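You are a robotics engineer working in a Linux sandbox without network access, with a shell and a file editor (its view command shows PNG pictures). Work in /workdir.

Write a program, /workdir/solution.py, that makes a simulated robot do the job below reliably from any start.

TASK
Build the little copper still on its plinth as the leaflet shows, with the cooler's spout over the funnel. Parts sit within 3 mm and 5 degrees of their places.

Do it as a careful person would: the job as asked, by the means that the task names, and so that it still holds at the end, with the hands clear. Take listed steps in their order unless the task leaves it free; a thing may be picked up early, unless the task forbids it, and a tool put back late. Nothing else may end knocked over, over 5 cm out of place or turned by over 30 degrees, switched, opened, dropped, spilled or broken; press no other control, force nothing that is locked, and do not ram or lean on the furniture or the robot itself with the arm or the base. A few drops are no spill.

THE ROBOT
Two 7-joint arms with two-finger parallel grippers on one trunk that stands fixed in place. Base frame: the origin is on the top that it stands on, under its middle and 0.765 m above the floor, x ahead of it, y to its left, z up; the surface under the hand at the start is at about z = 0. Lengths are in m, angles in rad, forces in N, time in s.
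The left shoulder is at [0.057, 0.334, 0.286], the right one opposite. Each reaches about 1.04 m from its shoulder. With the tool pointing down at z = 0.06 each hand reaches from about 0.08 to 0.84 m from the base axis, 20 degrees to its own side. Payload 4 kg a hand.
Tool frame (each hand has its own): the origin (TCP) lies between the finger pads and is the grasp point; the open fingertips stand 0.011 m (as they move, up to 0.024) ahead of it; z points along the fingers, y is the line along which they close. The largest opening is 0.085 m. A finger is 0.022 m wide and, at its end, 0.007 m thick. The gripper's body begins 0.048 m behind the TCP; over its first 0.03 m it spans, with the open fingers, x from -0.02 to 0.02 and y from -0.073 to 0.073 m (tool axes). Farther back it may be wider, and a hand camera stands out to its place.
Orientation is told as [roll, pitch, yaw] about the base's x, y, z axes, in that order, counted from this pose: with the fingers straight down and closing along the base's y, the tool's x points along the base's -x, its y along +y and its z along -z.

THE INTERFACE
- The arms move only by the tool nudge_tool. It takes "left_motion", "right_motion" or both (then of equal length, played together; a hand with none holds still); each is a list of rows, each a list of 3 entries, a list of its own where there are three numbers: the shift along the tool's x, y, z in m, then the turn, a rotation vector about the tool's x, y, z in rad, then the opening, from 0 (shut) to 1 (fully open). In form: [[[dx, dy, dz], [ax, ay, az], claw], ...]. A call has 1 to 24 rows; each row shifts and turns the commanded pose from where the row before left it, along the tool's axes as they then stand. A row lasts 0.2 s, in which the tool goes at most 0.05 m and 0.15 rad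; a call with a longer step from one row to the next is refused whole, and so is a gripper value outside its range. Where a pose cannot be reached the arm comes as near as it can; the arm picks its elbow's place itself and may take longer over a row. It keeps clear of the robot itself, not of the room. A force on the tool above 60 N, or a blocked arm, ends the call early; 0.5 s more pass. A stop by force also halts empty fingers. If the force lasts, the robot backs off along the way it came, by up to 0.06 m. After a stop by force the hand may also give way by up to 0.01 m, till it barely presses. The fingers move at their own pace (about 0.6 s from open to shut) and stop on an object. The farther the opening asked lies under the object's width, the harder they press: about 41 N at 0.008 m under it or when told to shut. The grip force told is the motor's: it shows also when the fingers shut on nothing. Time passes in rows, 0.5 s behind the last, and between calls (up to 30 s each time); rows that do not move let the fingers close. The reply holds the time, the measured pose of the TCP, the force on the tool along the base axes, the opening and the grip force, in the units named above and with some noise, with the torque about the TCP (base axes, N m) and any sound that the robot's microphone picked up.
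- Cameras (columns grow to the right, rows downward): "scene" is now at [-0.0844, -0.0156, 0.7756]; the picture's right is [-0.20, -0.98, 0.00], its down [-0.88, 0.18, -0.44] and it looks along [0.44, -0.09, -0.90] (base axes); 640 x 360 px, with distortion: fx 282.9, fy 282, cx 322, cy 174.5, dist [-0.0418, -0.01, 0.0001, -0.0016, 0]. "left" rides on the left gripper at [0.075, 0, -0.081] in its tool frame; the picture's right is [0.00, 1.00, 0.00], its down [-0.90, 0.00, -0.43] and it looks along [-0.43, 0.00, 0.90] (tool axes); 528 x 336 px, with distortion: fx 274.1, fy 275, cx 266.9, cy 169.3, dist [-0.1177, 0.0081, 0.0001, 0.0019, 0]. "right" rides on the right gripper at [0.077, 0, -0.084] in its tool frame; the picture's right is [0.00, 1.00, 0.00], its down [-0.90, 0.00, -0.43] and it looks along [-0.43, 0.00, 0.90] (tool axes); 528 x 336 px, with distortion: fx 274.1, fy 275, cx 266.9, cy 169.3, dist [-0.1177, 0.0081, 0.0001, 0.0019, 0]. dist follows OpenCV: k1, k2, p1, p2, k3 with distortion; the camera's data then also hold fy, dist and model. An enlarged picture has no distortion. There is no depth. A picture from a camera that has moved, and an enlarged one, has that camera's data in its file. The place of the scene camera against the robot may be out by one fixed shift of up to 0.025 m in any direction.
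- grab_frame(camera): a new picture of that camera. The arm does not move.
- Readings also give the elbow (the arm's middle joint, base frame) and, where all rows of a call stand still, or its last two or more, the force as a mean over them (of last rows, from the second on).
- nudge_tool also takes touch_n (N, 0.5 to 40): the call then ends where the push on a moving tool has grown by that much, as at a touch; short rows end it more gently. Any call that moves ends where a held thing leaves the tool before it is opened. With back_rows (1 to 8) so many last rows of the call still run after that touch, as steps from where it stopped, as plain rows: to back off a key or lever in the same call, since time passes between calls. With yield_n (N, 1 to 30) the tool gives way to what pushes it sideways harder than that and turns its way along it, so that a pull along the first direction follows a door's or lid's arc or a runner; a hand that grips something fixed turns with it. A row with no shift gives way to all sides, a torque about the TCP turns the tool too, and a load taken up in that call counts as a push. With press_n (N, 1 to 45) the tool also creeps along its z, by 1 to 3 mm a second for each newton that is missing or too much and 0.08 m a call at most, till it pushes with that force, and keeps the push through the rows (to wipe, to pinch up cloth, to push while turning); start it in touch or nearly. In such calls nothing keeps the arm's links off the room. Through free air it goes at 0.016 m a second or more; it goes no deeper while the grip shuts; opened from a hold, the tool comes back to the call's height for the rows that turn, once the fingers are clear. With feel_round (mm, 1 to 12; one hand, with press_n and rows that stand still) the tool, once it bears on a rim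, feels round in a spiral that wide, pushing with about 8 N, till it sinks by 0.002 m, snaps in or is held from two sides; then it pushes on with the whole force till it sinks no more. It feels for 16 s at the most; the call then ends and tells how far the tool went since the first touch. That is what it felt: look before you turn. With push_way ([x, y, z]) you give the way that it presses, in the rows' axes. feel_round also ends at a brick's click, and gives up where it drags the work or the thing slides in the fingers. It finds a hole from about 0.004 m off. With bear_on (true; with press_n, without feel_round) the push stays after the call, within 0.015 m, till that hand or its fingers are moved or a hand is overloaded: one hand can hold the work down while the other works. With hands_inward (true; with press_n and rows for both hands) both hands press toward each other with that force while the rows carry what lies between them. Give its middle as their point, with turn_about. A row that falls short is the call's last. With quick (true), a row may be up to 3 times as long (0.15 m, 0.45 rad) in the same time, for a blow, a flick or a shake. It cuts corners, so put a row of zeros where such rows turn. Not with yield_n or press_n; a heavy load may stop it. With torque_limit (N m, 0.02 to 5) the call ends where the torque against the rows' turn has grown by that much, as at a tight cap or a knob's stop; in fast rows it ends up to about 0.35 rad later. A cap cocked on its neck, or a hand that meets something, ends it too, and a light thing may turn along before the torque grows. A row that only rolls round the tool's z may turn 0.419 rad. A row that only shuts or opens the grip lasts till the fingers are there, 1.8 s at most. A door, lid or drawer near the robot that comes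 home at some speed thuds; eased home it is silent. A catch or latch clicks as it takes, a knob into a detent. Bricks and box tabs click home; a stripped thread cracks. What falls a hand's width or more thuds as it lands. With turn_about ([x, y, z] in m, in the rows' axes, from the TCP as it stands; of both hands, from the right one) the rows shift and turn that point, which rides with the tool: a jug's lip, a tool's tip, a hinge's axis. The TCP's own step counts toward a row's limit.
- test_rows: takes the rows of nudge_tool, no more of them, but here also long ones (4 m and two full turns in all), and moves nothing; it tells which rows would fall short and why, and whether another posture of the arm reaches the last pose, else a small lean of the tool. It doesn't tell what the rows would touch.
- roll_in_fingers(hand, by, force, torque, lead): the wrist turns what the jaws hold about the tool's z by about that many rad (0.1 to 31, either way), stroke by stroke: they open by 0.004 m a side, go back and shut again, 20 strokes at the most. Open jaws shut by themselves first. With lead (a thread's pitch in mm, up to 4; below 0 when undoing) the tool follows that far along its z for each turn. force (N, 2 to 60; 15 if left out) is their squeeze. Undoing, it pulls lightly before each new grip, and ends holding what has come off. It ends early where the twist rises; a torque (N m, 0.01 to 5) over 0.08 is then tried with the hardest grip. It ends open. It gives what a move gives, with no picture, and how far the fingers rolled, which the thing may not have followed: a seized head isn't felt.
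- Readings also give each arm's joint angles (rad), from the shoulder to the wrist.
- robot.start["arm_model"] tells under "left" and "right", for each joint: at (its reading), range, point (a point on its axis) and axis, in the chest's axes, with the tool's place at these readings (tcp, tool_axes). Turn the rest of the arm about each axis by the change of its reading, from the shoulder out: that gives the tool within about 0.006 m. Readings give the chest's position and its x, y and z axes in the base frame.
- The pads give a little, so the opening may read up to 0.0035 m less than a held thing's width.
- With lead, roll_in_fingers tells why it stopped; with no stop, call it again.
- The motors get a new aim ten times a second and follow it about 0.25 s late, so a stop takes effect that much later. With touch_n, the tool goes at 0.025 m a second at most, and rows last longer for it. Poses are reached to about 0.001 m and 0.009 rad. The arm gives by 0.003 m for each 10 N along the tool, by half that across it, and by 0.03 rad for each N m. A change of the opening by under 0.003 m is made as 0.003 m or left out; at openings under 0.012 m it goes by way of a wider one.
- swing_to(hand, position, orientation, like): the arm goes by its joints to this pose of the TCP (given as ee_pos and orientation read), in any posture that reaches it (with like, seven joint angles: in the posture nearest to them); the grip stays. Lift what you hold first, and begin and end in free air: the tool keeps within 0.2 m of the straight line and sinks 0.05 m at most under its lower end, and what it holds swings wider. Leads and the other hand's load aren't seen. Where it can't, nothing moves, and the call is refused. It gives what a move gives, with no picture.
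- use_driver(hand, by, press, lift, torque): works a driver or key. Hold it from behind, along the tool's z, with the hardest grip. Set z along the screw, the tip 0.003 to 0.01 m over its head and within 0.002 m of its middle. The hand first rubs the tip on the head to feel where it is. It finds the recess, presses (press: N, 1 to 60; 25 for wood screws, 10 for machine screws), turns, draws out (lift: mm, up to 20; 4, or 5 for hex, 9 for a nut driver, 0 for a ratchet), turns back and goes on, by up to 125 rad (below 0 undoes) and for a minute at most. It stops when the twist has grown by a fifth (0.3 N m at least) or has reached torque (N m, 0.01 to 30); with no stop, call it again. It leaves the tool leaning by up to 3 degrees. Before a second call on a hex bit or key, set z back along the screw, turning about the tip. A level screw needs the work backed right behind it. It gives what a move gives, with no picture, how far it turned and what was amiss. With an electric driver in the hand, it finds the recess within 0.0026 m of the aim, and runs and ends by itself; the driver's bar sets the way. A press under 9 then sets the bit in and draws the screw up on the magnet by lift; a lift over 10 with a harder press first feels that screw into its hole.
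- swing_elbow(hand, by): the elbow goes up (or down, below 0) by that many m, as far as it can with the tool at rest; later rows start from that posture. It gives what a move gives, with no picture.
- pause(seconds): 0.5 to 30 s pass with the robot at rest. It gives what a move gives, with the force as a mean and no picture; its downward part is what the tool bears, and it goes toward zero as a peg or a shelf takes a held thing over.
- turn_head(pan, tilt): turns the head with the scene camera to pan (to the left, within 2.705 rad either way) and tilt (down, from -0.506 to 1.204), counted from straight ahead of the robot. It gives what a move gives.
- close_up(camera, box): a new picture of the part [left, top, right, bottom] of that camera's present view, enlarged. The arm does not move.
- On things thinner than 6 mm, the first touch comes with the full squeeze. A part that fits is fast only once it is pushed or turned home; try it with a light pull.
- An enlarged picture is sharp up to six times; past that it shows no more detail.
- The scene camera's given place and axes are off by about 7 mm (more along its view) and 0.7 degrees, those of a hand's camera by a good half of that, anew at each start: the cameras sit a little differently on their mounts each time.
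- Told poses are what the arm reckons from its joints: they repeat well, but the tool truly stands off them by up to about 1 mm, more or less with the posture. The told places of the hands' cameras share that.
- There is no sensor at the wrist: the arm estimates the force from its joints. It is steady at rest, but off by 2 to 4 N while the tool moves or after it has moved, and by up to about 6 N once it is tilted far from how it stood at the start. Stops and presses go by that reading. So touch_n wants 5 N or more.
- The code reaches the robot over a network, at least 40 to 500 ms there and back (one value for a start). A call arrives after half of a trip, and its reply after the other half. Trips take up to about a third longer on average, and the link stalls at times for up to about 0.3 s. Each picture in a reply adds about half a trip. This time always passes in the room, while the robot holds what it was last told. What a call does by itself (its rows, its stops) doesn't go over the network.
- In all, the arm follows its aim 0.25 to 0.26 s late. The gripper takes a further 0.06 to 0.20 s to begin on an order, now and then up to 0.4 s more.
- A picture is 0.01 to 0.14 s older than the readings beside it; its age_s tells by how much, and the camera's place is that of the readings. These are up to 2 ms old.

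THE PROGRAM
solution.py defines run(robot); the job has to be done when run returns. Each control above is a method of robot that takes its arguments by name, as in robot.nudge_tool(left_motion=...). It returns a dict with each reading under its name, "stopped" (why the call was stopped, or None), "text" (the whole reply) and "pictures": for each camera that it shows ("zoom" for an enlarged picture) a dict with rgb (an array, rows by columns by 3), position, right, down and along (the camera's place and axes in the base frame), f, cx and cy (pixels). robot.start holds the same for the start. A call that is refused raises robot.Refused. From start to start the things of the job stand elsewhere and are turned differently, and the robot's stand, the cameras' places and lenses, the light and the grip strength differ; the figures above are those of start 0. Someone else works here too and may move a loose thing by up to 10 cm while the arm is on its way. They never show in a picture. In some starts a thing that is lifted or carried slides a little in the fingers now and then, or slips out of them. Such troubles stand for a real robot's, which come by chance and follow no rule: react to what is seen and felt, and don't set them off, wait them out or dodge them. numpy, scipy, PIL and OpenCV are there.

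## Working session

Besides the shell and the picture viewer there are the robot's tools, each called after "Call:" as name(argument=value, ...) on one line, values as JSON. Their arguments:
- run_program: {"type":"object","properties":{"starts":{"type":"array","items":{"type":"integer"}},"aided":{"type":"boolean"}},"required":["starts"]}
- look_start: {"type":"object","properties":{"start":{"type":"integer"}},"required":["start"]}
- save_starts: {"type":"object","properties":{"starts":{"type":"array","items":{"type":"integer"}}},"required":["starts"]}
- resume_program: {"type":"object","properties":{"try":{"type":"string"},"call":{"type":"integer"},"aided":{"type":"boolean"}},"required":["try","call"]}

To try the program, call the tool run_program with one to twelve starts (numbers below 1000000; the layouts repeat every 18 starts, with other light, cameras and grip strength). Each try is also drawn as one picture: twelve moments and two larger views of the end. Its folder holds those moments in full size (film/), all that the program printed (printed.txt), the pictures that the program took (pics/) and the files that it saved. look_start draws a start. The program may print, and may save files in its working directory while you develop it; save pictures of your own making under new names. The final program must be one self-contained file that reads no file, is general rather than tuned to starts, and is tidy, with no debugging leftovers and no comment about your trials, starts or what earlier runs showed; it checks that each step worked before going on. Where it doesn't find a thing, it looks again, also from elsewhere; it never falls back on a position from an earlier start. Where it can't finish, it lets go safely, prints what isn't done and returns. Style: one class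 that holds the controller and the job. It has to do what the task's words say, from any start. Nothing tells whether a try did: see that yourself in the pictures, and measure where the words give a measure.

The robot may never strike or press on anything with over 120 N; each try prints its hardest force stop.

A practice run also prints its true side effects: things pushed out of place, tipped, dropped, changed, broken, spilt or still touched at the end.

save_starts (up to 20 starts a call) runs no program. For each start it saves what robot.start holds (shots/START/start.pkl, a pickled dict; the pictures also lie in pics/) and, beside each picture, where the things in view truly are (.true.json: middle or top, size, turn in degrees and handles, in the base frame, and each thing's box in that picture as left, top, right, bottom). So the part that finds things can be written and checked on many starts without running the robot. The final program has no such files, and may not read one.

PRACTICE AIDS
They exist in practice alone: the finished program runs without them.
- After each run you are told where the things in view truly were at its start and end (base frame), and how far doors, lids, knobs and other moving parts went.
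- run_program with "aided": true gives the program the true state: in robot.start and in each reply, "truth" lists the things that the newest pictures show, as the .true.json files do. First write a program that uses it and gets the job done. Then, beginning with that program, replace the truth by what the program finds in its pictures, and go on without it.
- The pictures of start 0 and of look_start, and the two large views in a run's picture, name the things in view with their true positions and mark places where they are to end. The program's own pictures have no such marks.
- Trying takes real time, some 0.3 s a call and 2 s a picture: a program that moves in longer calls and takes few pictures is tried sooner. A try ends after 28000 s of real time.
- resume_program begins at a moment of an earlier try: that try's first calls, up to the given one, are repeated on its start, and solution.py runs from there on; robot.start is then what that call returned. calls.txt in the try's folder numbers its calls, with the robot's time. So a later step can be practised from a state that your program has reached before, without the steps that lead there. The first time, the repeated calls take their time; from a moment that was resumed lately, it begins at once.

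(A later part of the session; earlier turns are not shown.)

View /tmp/o.png

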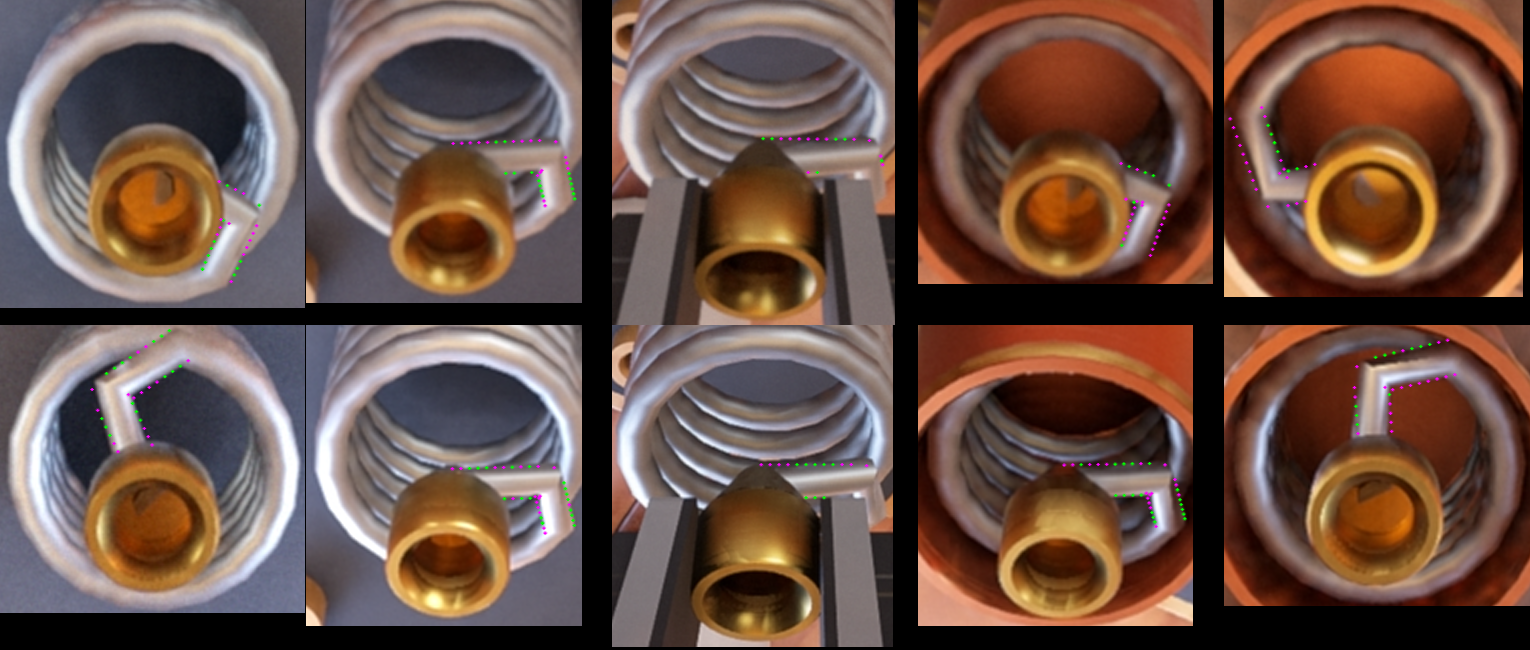

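```bash
cd /workdir && ls -la . dev && wc -l dev/p[0-9]_*.py dev/tail.py
```

```text
.:
total 120
drwxr-xr-x  7 agent agent  4096 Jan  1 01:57 .
drwxr-xr-x 22 root  root   4096 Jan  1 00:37 ..
drwxr-xr-x  3 agent agent  4096 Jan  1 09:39 dev
drwxr-xr-x  2 agent agent  4096 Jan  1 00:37 pics
drwxr-xr-x 36 agent agent  4096 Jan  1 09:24 runs
drwxr-xr-x 20 agent agent  4096 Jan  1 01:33 shots
-rw-r--r--  1 agent agent 86905 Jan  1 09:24 solution.py
drwxr-xr-x  3 agent agent  4096 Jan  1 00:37 start0

dev:
total 340
drwxr-xr-x 3 agent agent  4096 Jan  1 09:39 .
drwxr-xr-x 7 agent agent  4096 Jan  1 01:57 ..
-rw-r--r-- 1 agent agent  3752 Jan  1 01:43 base.py
-rwxr-xr-x 1 agent agent   265 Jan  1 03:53 build.sh
-rw-r--r-- 1 agent agent   931 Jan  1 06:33 core.py
-rw-r--r-- 1 agent agent   740 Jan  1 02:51 crop.py
-rw-r--r-- 1 agent agent   884 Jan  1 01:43 e1.py
-rw-r--r-- 1 agent agent  3657 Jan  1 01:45 e2.py
-rw-r--r-- 1 agent agent  3157 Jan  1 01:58 e3.py
-rw-r--r-- 1 agent agent  3180 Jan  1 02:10 e4.py
-rw-r--r-- 1 agent agent  2221 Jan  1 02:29 e5.py
-rw-r--r-- 1 agent agent  2431 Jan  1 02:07 fitprof.py
-rw-r--r-- 1 agent agent  1050 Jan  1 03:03 id2.py
-rw-r--r-- 1 agent agent  1291 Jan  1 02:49 id3.py
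-rw-r--r-- 1 agent agent   525 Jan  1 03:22 id4.py
-rw-r--r-- 1 agent agent  1948 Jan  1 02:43 idtest.py
-rw-r--r-- 1 agent agent  1189 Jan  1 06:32 logv.py
-rw-r--r-- 1 agent agent   776 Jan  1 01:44 mont.py
drwxr-xr-x 2 agent agent  4096 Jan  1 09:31 old
-rw-r--r-- 1 agent agent 19334 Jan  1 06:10 old_p7_a.txt
-rw-r--r-- 1 agent agent  2683 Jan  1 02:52 optkit.py
-rw-r--r-- 1 agent agent  2947 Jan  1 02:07 optprof.py
-rw-r--r-- 1 agent agent  1325 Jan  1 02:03 ortho.py
-rw-r--r-- 1 agent agent  2601 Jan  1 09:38 p0_head.py
-rw-r--r-- 1 agent agent  8170 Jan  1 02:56 p1_bodies.py
-rw-r--r-- 1 agent agent 12538 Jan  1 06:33 p2_fit.py
-rw-r--r-- 1 agent agent  7182 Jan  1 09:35 p3_kit.py
-rw-r--r-- 1 agent agent 11214 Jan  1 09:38 p4_search.py
-rw-r--r-- 1 agent agent  6050 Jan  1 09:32 p5_arm.py
-rw-r--r-- 1 agent agent 16872 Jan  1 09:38 p6_plan.py
-rw-r--r-- 1 agent agent 25113 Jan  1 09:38 p7_job.py
-rw-r--r-- 1 agent agent  1541 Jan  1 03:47 plantest.py
-rw-r--r-- 1 agent agent  1473 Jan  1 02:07 prof.py
-rw-r--r-- 1 agent agent  2695 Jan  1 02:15 ringfit.py
-rw-r--r-- 1 agent agent   739 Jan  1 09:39 slides.py
-rw-r--r-- 1 agent agent 90641 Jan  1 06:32 solution_013_dev.txt
-rwxr-xr-x 1 agent agent   139 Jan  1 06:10 sum.sh
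-rw-r--r-- 1 agent agent  5131 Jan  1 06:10 tail.py
-rw-r--r-- 1 agent agent  1284 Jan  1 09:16 x1.py
-rw-r--r-- 1 agent agent  1087 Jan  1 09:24 x2.py
   88 dev/p0_head.py
  171 dev/p1_bodies.py
  230 dev/p2_fit.py
  118 dev/p3_kit.py
  203 dev/p4_search.py
  116 dev/p5_arm.py
  288 dev/p6_plan.py
  473 dev/p7_job.py
   74 dev/tail.py
 1761 total
```

```bash
cd /workdir && cat dev/p0_*.py dev/p1_*.py dev/p2_*.py
```

```text
"""Builds the little copper still on its plinth, in the order of its leaflet.

Every thing is described by a model of its shape. The hand cameras find it by
fitting the model's visible edges to their pictures; the same models serve to
plan grips and paths that touch nothing else. Lengths in the tables are in mm,
all others in m. A pose is a 4 x 4 matrix in the robot's base frame.
"""
from collections import Counter
from contextlib import suppress
from functools import cache
from itertools import chain, product
from types import SimpleNamespace as Record

import cv2
import numpy as np
from scipy import ndimage
from scipy.spatial import ConvexHull, cKDTree
from scipy.spatial.transform import Rotation

MM = 0.001
DEG = np.pi / 180
UP = np.array([0.0, 0.0, 1.0])


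# ---------------------------------------------------------------- geometry

def unit(v):
    return v / np.maximum(np.linalg.norm(v, axis=-1, keepdims=True), 1e-12)


def pose_of(position=(0, 0, 0), turn=(0, 0, 0)):
    """The pose with this position, turned by a rotation vector."""
    pose = np.eye(4)
    pose[:3, :3] = Rotation.from_rotvec(np.array(turn, float)).as_matrix()
    pose[:3, 3] = position
    return pose


def spun(angle):
    return pose_of(turn=UP * angle)


def shifted(pose, by):
    out = pose.copy()
    out[..., :3, 3] += by
    return out


def to_world(pose, points):
    """Points of a pose's frame in the frame above it; poses may be stacked."""
    points = np.asarray(points)
    if pose.ndim == 2:
        return points @ pose[:3, :3].T + pose[:3, 3]
    return points @ np.swapaxes(pose[:, :3, :3], 1, 2) + pose[:, None, :3, 3]


def to_local(pose, points):
    return (points - pose[:3, 3]) @ pose[:3, :3]


def twisted(pose, twist, pivot):
    """The pose shifted by twist[:3] and turned by twist[3:] about a point."""
    return pose_of(pivot + twist[:3], twist[3:]) @ shifted(pose, -pivot)


def turn_between(a, b):
    """The rotation vector that takes pose a's axes to pose b's."""
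    return Rotation.from_matrix(b[:3, :3] @ a[:3, :3].T).as_rotvec()


def angle_between(u, v):
    return np.arccos(np.clip(np.sum(unit(u) * unit(v), axis=-1), -1, 1))


def heading(pose):
    return np.arctan2(pose[1, 0], pose[0, 0])


def wrapped(angle):
    return (angle + np.pi) % (2 * np.pi) - np.pi


def resampled(line, step):
    """Evenly spaced points along a polyline."""
    run = np.r_[0, np.cumsum(np.linalg.norm(np.diff(line, axis=0), axis=1))]
    at = np.linspace(0, run[-1], max(2, int(np.ceil(run[-1] / step)) + 1))
    return np.stack([np.interp(at, run, c) for c in line.T], axis=1)


# ------------------------------------------------------------------ bodies
# A body gives its signed distance from points, the edges that it shows to an
# eye (points with tangents), and points on its surface.

EDGE_STEP = 1.5 * MM
CREASE = 39 * DEG


def table_distance(table, low, cell, points):
    """Looks distances up in a grid, and extends it beyond its border."""
    at = (points - low) / cell
    inside = np.clip(at, 0, np.array(table.shape) - 1)
    near = table[tuple(np.moveaxis((inside + 0.5).astype(np.intp), -1, 0))]
    at -= inside
    beyond = np.einsum("...i,...i", at, at) * cell ** 2
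    return np.where(beyond > 0, np.sqrt(near ** 2 + beyond), near)


def lathe(outline, at=(0, 0, 0), marks=()):
    """A turned body. The outline (radius, height) runs outward along the
    bottom, up the outside and back; marks are corners where the colour changes."""
    corner, at = np.array(outline, float) * MM, np.array(at, float) * MM
    side = np.roll(corner, -1, axis=0) - corner
    after = unit(np.c_[side[:, 1], -side[:, 0]])
    before = np.roll(after, 1, axis=0)
    bend = np.arctan2(before[:, 0] * after[:, 1] - before[:, 1] * after[:, 0],
                      np.sum(before * after, axis=1))
    sharp = np.abs(bend) > CREASE
    sharp[list(marks)] = True

    counts = np.ceil(2 * np.pi * corner[:, 0] / EDGE_STEP).astype(int)
    ring = np.repeat(np.arange(len(corner)), counts)
    angle = np.concatenate([np.arange(n) * 2 * np.pi / max(n, 1) for n in counts])
    radial = np.c_[np.cos(angle), np.sin(angle), 0 * angle]
    circles = radial * corner[ring, :1] + UP * corner[ring, 1:]

    counts = np.round(np.linalg.norm(side, axis=1) / EDGE_STEP).astype(int) * (after[:, 0] > 0.05)
    wall = np.repeat(np.arange(len(corner)), counts)
    share = np.concatenate([(np.arange(n) + 0.5) / max(n, 1) for n in counts])
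    flank = corner[wall] + side[wall] * share[:, None]

    cell, low = 0.25 * MM, np.array([0, corner[:, 1].min() - 0.04])
    size = np.ceil((corner.max(axis=0) + 0.04 - low) / cell).astype(int)
    solid = np.zeros(size, np.uint8)
    cv2.fillPoly(solid, [np.round((corner - low)[:, ::-1] / cell).astype(np.int32)], 1)
    table = cell * np.where(solid, 1 - ndimage.distance_transform_edt(solid),
                            ndimage.distance_transform_edt(1 - solid))

    def distance(points):
        p = points - at
        return table_distance(table, low, cell, np.stack([np.hypot(p[..., 0], p[..., 1]), p[..., 2]], -1))

    def edges(eye):
        eye = eye - at
        sight = np.c_[radial @ eye - corner[ring, 0], eye[2] - corner[ring, 1]]
        faces = [np.sum(sight * n[ring], axis=1) > 0 for n in (before, after)]
        shown = np.where(bend[ring] > 0, (faces[0] != faces[1]) | (sharp[ring] & faces[0]),
                         sharp[ring] & faces[0] & faces[1])
        points, tangents = [circles[shown]], [np.cross(UP, radial[shown])]
        n = after[wall]
        graze = (n[:, 0] * flank[:, 0] - n[:, 1] * (eye[2] - flank[:, 1])) / (n[:, 0] * np.hypot(*eye[:2]) + 1e-9)
        shown = np.abs(graze) < 1
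        for sign in (-1, 1):
            a = np.arctan2(eye[1], eye[0]) + sign * np.arccos(graze[shown])
            out = np.c_[np.cos(a), np.sin(a), 0 * a]
            points.append(out * flank[shown, :1] + UP * flank[shown, 1:])
            tangents.append(UP * n[shown, :1] - out * n[shown, 1:])
        return np.vstack(points) + at, np.vstack(tangents)

    line = np.vstack([corner, resampled(corner, 5 * MM)])
    skin = [[r * np.cos(a), r * np.sin(a), z] for r, z in line
            for a in np.linspace(0, 2 * np.pi, 4 * int(1 + r / (3.5 * MM)), endpoint=False)]
    return Record(distance=distance, edges=edges, skin=np.array(skin) + at)


def bezier(*controls):
    """Points on the Bezier curve of these control points."""
    points, share = np.array(controls, float)[:, None], np.linspace(0, 1, 33)[:, None]
    while len(points) > 1:
        points = points[:-1] * (1 - share) + points[1:] * share
    return points[0]


def tube(course, radius):
    """A round tube along a polyline."""
    centre, radius = resampled(np.array(course, float) * MM, EDGE_STEP), radius * MM
    along = unit(np.gradient(centre, axis=0))

    cell, low = 1.0 * MM, centre.min(axis=0) - 0.018
    size = np.ceil((centre.max(axis=0) + 0.018 - low) / cell).astype(int)
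    grid = low + cell * np.moveaxis(np.indices(size), 0, -1)
    table = cKDTree(centre).query(grid)[0] - radius + 0.3 * cell

    def edges(eye):
        sight = unit(eye - centre)
        shown = np.abs(np.sum(sight * along, axis=1)) < 0.9
        across = radius * unit(np.cross(along, sight))[shown]
        return np.vstack([centre[shown] + across, centre[shown] - across]), np.vstack([along[shown]] * 2)

    a = unit(np.cross(along, [0.1, 1.0, 0.1]))
    b = np.cross(along, a)
    skin = np.vstack([(centre + radius * way)[::4] for way in (a, -a, b, -b)])
    return Record(distance=lambda points: table_distance(table, low, cell, points), edges=edges, skin=skin)


def block(low, high, step=4, shows_edges=True):
    """A box; it shows the edges of its top, and its skin has this spacing."""
    low, high = np.array(low, float) * MM, np.array(high, float) * MM
    (x0, y0, _), (x1, y1, z) = low, high
    corner = np.array([[x0, y0, z], [x1, y0, z], [x1, y1, z], [x0, y1, z], [x0, y0, z]])
    sides = [resampled(corner[i:i + 2], step * MM)[1:-1] for i in range(4)] if shows_edges else [np.zeros((0, 3))]
    points = np.vstack(sides)
    tangents = np.vstack([np.zeros_like(s) + unit(corner[i + 1] - corner[i]) for i, s in enumerate(sides)])

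    def distance(p):
        out = np.maximum(low - p, p - high)
        far = np.maximum(out, 0)
        return np.sqrt(np.einsum("...i,...i", far, far)) + np.minimum(out.max(axis=-1), 0)

    ticks = [np.linspace(a, b, 2 + int((b - a) / (step * MM))) for a, b in zip(low, high)]
    grid = np.stack(np.meshgrid(*ticks), -1).reshape(-1, 3)
    return Record(distance=distance, edges=lambda eye: (points, tangents), skin=grid[distance(grid) > -1e-6])


def placed(body, pose):
    """A body put at a pose in its thing's frame."""
    def edges(eye):
        points, tangents = body.edges(to_local(pose, eye))
        return to_world(pose, points), tangents @ pose[:3, :3].T

    return Record(distance=lambda points: body.distance(to_local(pose, points)), edges=edges, skin=to_world(pose, body.skin))


def shape_of(*bodies, **traits):
    """Bodies joined into the shape of one thing."""
    skin = np.vstack([b.skin for b in bodies])
    low, high = skin.min(axis=0), skin.max(axis=0)
    centre = (low + high) / 2
    traits = {"round": len(bodies) == 1, "templates": {}, "grips": [], "telltale": None, **traits}
    return Record(bodies=bodies, skin=skin, low=low, high=high, centre=centre,
                  reach=np.linalg.norm(skin - centre, axis=1).max(), **traits)


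def distance_to(shape, points):
    return np.min([body.distance(points) for body in shape.bodies], axis=0)


def hidden_by(shape, pose, points, eye, step, depth):
    """Which points the shape hides from the eye, by more than this depth."""
    points, eye = to_local(pose, points), to_local(pose, eye)
    sight = unit(eye - points) + 1e-9
    walls = (shape.low + depth - points) / sight, (shape.high - depth - points) / sight
    first = np.maximum(np.minimum(*walls).max(axis=1), step)
    last = np.minimum(np.maximum(*walls).min(axis=1), np.linalg.norm(eye - points, axis=1))
    near = np.flatnonzero(last > first)
    hidden = np.zeros(len(points), bool)
    if len(near):
        count = int((last - first)[near].max() / step) + 2
        way = np.linspace(first[near], last[near], count, axis=1)
        probes = points[near, None] + way[..., None] * sight[near, None]
        hidden[near] = distance_to(shape, probes).min(axis=1) < -depth
    return hidden


def visible_edges(shape, eye):
    """The edge points and tangents that an eye in the shape's frame sees."""
    points, tangents = (np.vstack(x) for x in zip(*[body.edges(eye) for body in shape.bodies]))
    shown = ~hidden_by(shape, np.eye(4), points, eye, 1.0 * MM, 0.2 * MM)
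    return points[shown], tangents[shown]


# ------------------------------------------------------------ model fitting
# A view is a picture with its camera's pose (x right, y down, z along), the
# products of its colour gradients, and the things that may hide others in it.

EDGE_CONTRAST = 0.012
POINTS_ALIKE = 8
MAX_ZOOM = 2.2
FLOORS = (0, 8 * MM, 22 * MM)  # the table, a tray's mat, the plinth
MOUNT_SPREAD = [4 * MM, 4 * MM, 8 * MM, 0.007, 0.007, 0.007]
ARM_SPREAD = [0.4 * MM] * 3 + [0.001] * 3


def camera_pose(picture):
    axes = Rotation.from_matrix(np.array([picture["right"], picture["down"], picture["along"]]).T)
    return pose_of(picture["position"], axes.as_rotvec())


def zoom_box(lens, camera, points):
    """The box of a camera's picture that holds these points, in the picture's own proportions."""
    size = np.array(lens["rgb"].shape[1::-1])
    local = to_local(camera, points)
    flat = np.clip(local[:, :2] / np.maximum(local[:, 2:], 0.02), -1.2, 1.2)
    square = np.sum(flat ** 2, axis=1, keepdims=True)
    pixels = lens["f"] * flat * (1 + lens["dist"][0] * square + lens["dist"][1] * square ** 2) + [lens["cx"], lens["cy"]]
    low, high = np.clip(pixels.min(axis=0) - 12, 0, size), np.clip(pixels.max(axis=0) + 12, 0, size)
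    half = size / 2 * max(*((high - low) / size), 1 / MAX_ZOOM)
    middle = np.clip((low + high) / 2, half, size - half)
    return np.round(np.r_[middle - half, middle + half]).astype(int).tolist()


def view_of(picture, camera, **more):
    rgb = cv2.GaussianBlur(picture["rgb"].astype(np.float32), (0, 0), 0.7)
    gx, gy = (cv2.Scharr(rgb, cv2.CV_32F, *way) / 32 for way in ((1, 0), (0, 1)))
    light = cv2.GaussianBlur(rgb.mean(axis=2), (0, 0), 5) + 40
    tensor = np.dstack([(a * b).mean(axis=2) for a, b in ((gx, gx), (gx, gy), (gy, gy))]) / light[..., None] ** 2
    more = {"blockers": [], "response": None, **more}
    return Record(rgb=picture["rgb"], tensor=tensor, camera=camera, f=picture["f"],
                  middle=np.array([picture["cx"], picture["cy"]]), size=np.array(rgb.shape[1::-1]), **more)


def project(view, points):
    """Pixels and depths of points in a view."""
    p = to_local(view.camera, points)
    depth = np.maximum(p[..., 2], 1e-3)
    return view.f * p[..., :2] / depth[..., None] + view.middle, depth


def in_frame(view, pixels, border=3):
    return np.all((pixels > border) & (pixels < view.size - 1 - border), axis=-1)


def expected_edges(view, shape, pose, others=()):
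    """The shape's edge points that the view should show, with their tangents."""
    eye = view.camera[:3, 3]
    pixel, depth = project(view, to_world(pose, shape.centre))
    if depth < 0.03 or not in_frame(view, pixel, -view.f * shape.reach / depth):
        return np.zeros((0, 3)), np.zeros((0, 3))
    points, tangents = visible_edges(shape, to_local(pose, eye))
    points, tangents = to_world(pose, points), tangents @ pose[:3, :3].T
    shown = in_frame(view, project(view, points)[0])
    sight = to_world(pose, shape.centre) - eye
    for other, where, depth in [*view.blockers, *((s, p, 0.4 * MM) for s, p in others)]:
        offset = to_world(where, other.centre) - eye
        offset -= sight * min(offset @ sight / (sight @ sight), 1)
        if offset @ offset < (shape.reach + other.reach) ** 2:
            shown[shown] = ~hidden_by(other, where, points[shown], eye, 2.5 * MM, depth)
    return points[shown], tangents[shown]


def edge_evidence(view, points, tangents, reach):
    """Searches the picture across each expected edge, this far either way.

    Gives the offsets (m) and strengths (0 to 1) of the edges met, how a shift
    of the point moves it across its edge, and the size of a pixel there."""
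    pixels, depth = project(view, points)
    along = unit(project(view, points + 1e-4 * tangents)[0] - pixels)
    across = np.c_[-along[:, 1], along[:, 0]]
    scale = depth / view.f
    half = int(reach / np.median(scale)) + 4
    ticks = np.arange(-half, half + 1)
    where = (pixels[:, None] + ticks[:, None] * across[:, None]).astype(np.float32)
    xx, xy, yy = np.moveaxis(cv2.remap(view.tensor, where, None, cv2.INTER_CUBIC), -1, 0)
    nx, ny = across[:, :1], across[:, 1:]
    square = np.maximum(xx * nx * nx + 2 * xy * nx * ny + yy * ny * ny, 0)
    slope = np.sqrt(square)
    left, right = np.roll(slope, 1, axis=1), np.roll(slope, -1, axis=1)
    peak = (slope > left) & (slope >= right) & (square > 0.8 * (xx + yy))
    peak[:, [0, -1]] = False
    sharp = slope - ndimage.grey_opening(slope, size=(1, 9))
    strength = peak * sharp ** 2 / (sharp ** 2 + EDGE_CONTRAST ** 2)
    offset = (ticks + peak * 0.5 * (right - left) / np.maximum(2 * slope - left - right, 1e-9)) * scale[:, None]
    best = np.argsort(-strength, axis=1)[:, :6]
    slant = -np.sum(across * (pixels - view.middle), axis=1) / view.f
    normal = np.c_[across, slant] @ view.camera[:3, :3].T
    return np.take_along_axis(offset, best, 1), np.take_along_axis(strength, best, 1), normal, scale


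def gather_evidence(views, shape, pose, others, reach):
    """The edge evidence of all views, or None if they show too little of the shape."""
    found = []
    for view in views:
        points, tangents = expected_edges(view, shape, pose, others)
        if len(points) > 5:
            found.append((*edge_evidence(view, points, tangents, reach), points))
    if not found:
        return None
    offset, strength, normal, scale, points = (np.concatenate(x) for x in zip(*found))
    pivot = to_world(pose, shape.centre)
    arm = np.cross(points - pivot, normal)
    if shape.telltale:  # its spin is read from that piece alone
        arm -= np.outer(arm @ pose[:3, 2], pose[:3, 2])
    return Record(offset=offset, strength=strength, scale=scale, pivot=pivot, lever=np.c_[normal, arm])


def nearest_edges(evidence, moved, tolerance):
    """For each point, the offset and the weight of the edge that suits it best."""
    spread = np.maximum(tolerance, 0.7 * evidence.scale)[:, None]
    weight = evidence.strength * np.exp(-0.5 * ((evidence.offset - moved[:, None]) / spread) ** 2)
    best = weight.argmax(axis=1)[:, None]
    return np.take_along_axis(evidence.offset, best, 1)[:, 0], weight.max(axis=1)


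def search_twist(evidence, spread, reach):
    """The twist that lays most of the expected edges on real ones, by sampling."""
    rng = np.random.default_rng(0)
    use = rng.permutation(len(evidence.scale))[:500]
    ticks = np.linspace(-reach, reach, 81)
    gap = ticks[:, None] - evidence.offset[use, None]
    lever, rows = evidence.lever[use] * 40 / reach, np.arange(len(use)) * 81
    best = np.zeros((1, 6))
    for shrink in (1.0, 0.5, 0.25, 0.12):
        tolerance = np.maximum(0.2 * reach * shrink, 0.7 * evidence.scale[use])[:, None, None]
        field = (evidence.strength[use, None] * np.exp(-0.5 * (gap / tolerance) ** 2)).max(axis=2)
        field[:, [0, -1]] = 0
        tries = np.vstack([best, rng.choice(best, 800) + rng.normal(size=(800, 6)) * spread * shrink])
        cells = np.clip(tries @ lever.T + 40.5, 0, 80).astype(np.intp)
        best = tries[np.argsort(-field.ravel()[cells + rows].sum(axis=1))[:12]]
    return best[0]


def fit_pose(views, shape, pose, shift, turn, others=(), rounds=2):
    """Fits a pose that is good to about this shift (m) and turn (rad) to the views.

    The result's support is the share of the expected edges that was found."""
    spread = np.r_[np.ones(3) * shift, np.ones(3) * turn]
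    prior, done = np.diag(1 / spread ** 2), np.zeros(6)
    for step in range(rounds + 2):
        searching = step < rounds
        scope = spread * 0.4 ** step
        reach = max(searching * (2 * scope[:3].max() + scope[3:].max() * shape.reach), 1.2 * MM)
        evidence = gather_evidence(views, shape, pose, others, reach)
        if evidence is None:
            return Record(pose=pose, support=0.0, count=0)
        twist = search_twist(evidence, scope, reach) if searching else np.zeros(6)
        for tolerance in (0.4 * MM, 0.3 * MM, 0.2 * MM, 0.2 * MM):
            offset, weight = nearest_edges(evidence, evidence.lever @ twist, tolerance)
            weighted = evidence.lever.T * weight / (POINTS_ALIKE * np.maximum(evidence.scale, 0.3 * MM) ** 2)
            information = weighted @ evidence.lever
            twist = np.linalg.solve(information + prior, weighted @ offset - prior @ done)
        pose, done = twisted(pose, twist, evidence.pivot), done + twist
    weight = nearest_edges(evidence, evidence.lever @ twist, 0.3 * MM)[1]
    return Record(pose=pose, support=weight.mean(), count=len(weight), covariance=np.linalg.inv(information + prior))


def fit_resting(views, shape, pose, shift, turn, others):
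    """Fits a loose part. It is taken to rest on the floor that it is close to,
    and to stand upright if that suits the views as well."""
    def on_floor(pose, tilt):
        lowest = to_world(pose, shape.skin)[:, 2].min()
        floor = min(FLOORS, key=lambda z: abs(z - lowest))
        sink = (lowest - floor) * (abs(lowest - floor) < 3.5 * MM)
        sight = views[-1].camera[:3, 3] - to_world(pose, shape.centre)
        pose = shifted(pose, -sink * (sight / sight[2] if len(views) == 1 else UP))
        return fit_pose(views, shape, pose, [1.2 * MM, 1.2 * MM, 0.05 * MM if sink else 1.2 * MM], [tilt, tilt, 0.03], others)

    fit = on_floor(fit_pose(views, shape, pose, shift, turn, others).pose, 0.02)
    if angle_between(fit.pose[:3, 2], UP) > 35 * DEG:
        return fit
    top = np.r_[shape.centre[:2], 0.8 * shape.high[2]]
    upright = on_floor(pose_of(to_world(fit.pose, top), UP * heading(fit.pose)) @ pose_of(-top), 0.001)
    return upright if upright.support > fit.support - 0.03 else fit


def fit_held(view, shape, pose):
    """Fits a held part's pose in the tool's frame. One picture says little about
    its distance, so that is mostly kept, unless the part has slid in the fingers."""
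    to_tool = np.linalg.inv(view.tool)
    blockers = [(other, to_tool @ where, depth) for other, where, depth in view.fingers]
    view = Record(**{**vars(view), "camera": to_tool @ view.camera, "blockers": blockers})
    fit = fit_pose([view], shape, pose, np.array([1.2, 0.6, 1.2]) * MM, [0.01, 0.025, 0.01])
    slid = fit_pose([view], shape, pose, np.array([5, 1, 6]) * MM, [0.03, 0.15, 0.06], rounds=3)
    if slid.support > fit.support + 0.06:
        return slid
    centre = to_world(fit.pose, shape.centre)
    sight = unit(centre - view.camera[:3, 3])
    gap = (centre - to_world(pose, shape.centre)) @ sight
    fit.pose = shifted(fit.pose, -sight * np.clip(0.7 * gap, -MM, MM))
    return fit


def calibrate(views, shape, pose):
    """Finds how far each camera sits off its told mount, from the views of a shape
    that stands level on the table. Turns the views' cameras to suit, and gives
    the corrections and the shape's pose."""
    corrections = {view.hand: np.eye(4) for view in views}
    hands = list(corrections)
    prior = np.diag(np.r_[0.02, 0.02, 0.2 * MM, 0.001, 0.001, 0.1, MOUNT_SPREAD * len(hands)] ** -2.0)
    done = np.zeros(len(prior))
    for shift, turn, rounds in ((6 * MM, 0.02, 3), (2 * MM, 0.01, 1)):
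        pivot, terms = to_world(pose, shape.centre), []
        for view in views:
            fit = fit_pose([view], shape, pose, shift, turn, rounds=rounds)
            if fit.support > 0.45 and fit.count > 300:
                axes, eye, first = view.camera[:3, :3], view.camera[:3, 3], 6 + 6 * hands.index(view.hand)
                slope = np.eye(6, len(prior))
                slope[:, first:first + 6] = -np.block([[axes, np.cross(axes.T, pivot - eye).T], [0 * axes, axes]])
                gap = np.r_[to_world(fit.pose, shape.centre) - pivot, turn_between(pose, fit.pose)]
                terms.append((slope, gap, np.linalg.inv(fit.covariance + np.diag(np.square(ARM_SPREAD)))))
        trust = np.ones(len(terms))
        for _ in range(6):
            step = np.linalg.solve(prior + sum(t * a.T @ w @ a for t, (a, b, w) in zip(trust, terms)),
                                   sum(t * a.T @ w @ b for t, (a, b, w) in zip(trust, terms)) - prior @ done)
            trust = [1 / (1 + (a @ step - b) @ w @ (a @ step - b) / 12) for a, b, w in terms]
        pose, done = twisted(pose, step[:6], pivot), done + step
        for hand, twist in zip(hands, step[6:].reshape(-1, 2, 3)):
            corrections[hand] = corrections[hand] @ pose_of(*twist)
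            for view in views:
                view.camera = view.camera @ pose_of(*twist * (view.hand == hand))
    return corrections, pose, sum(trust)
```

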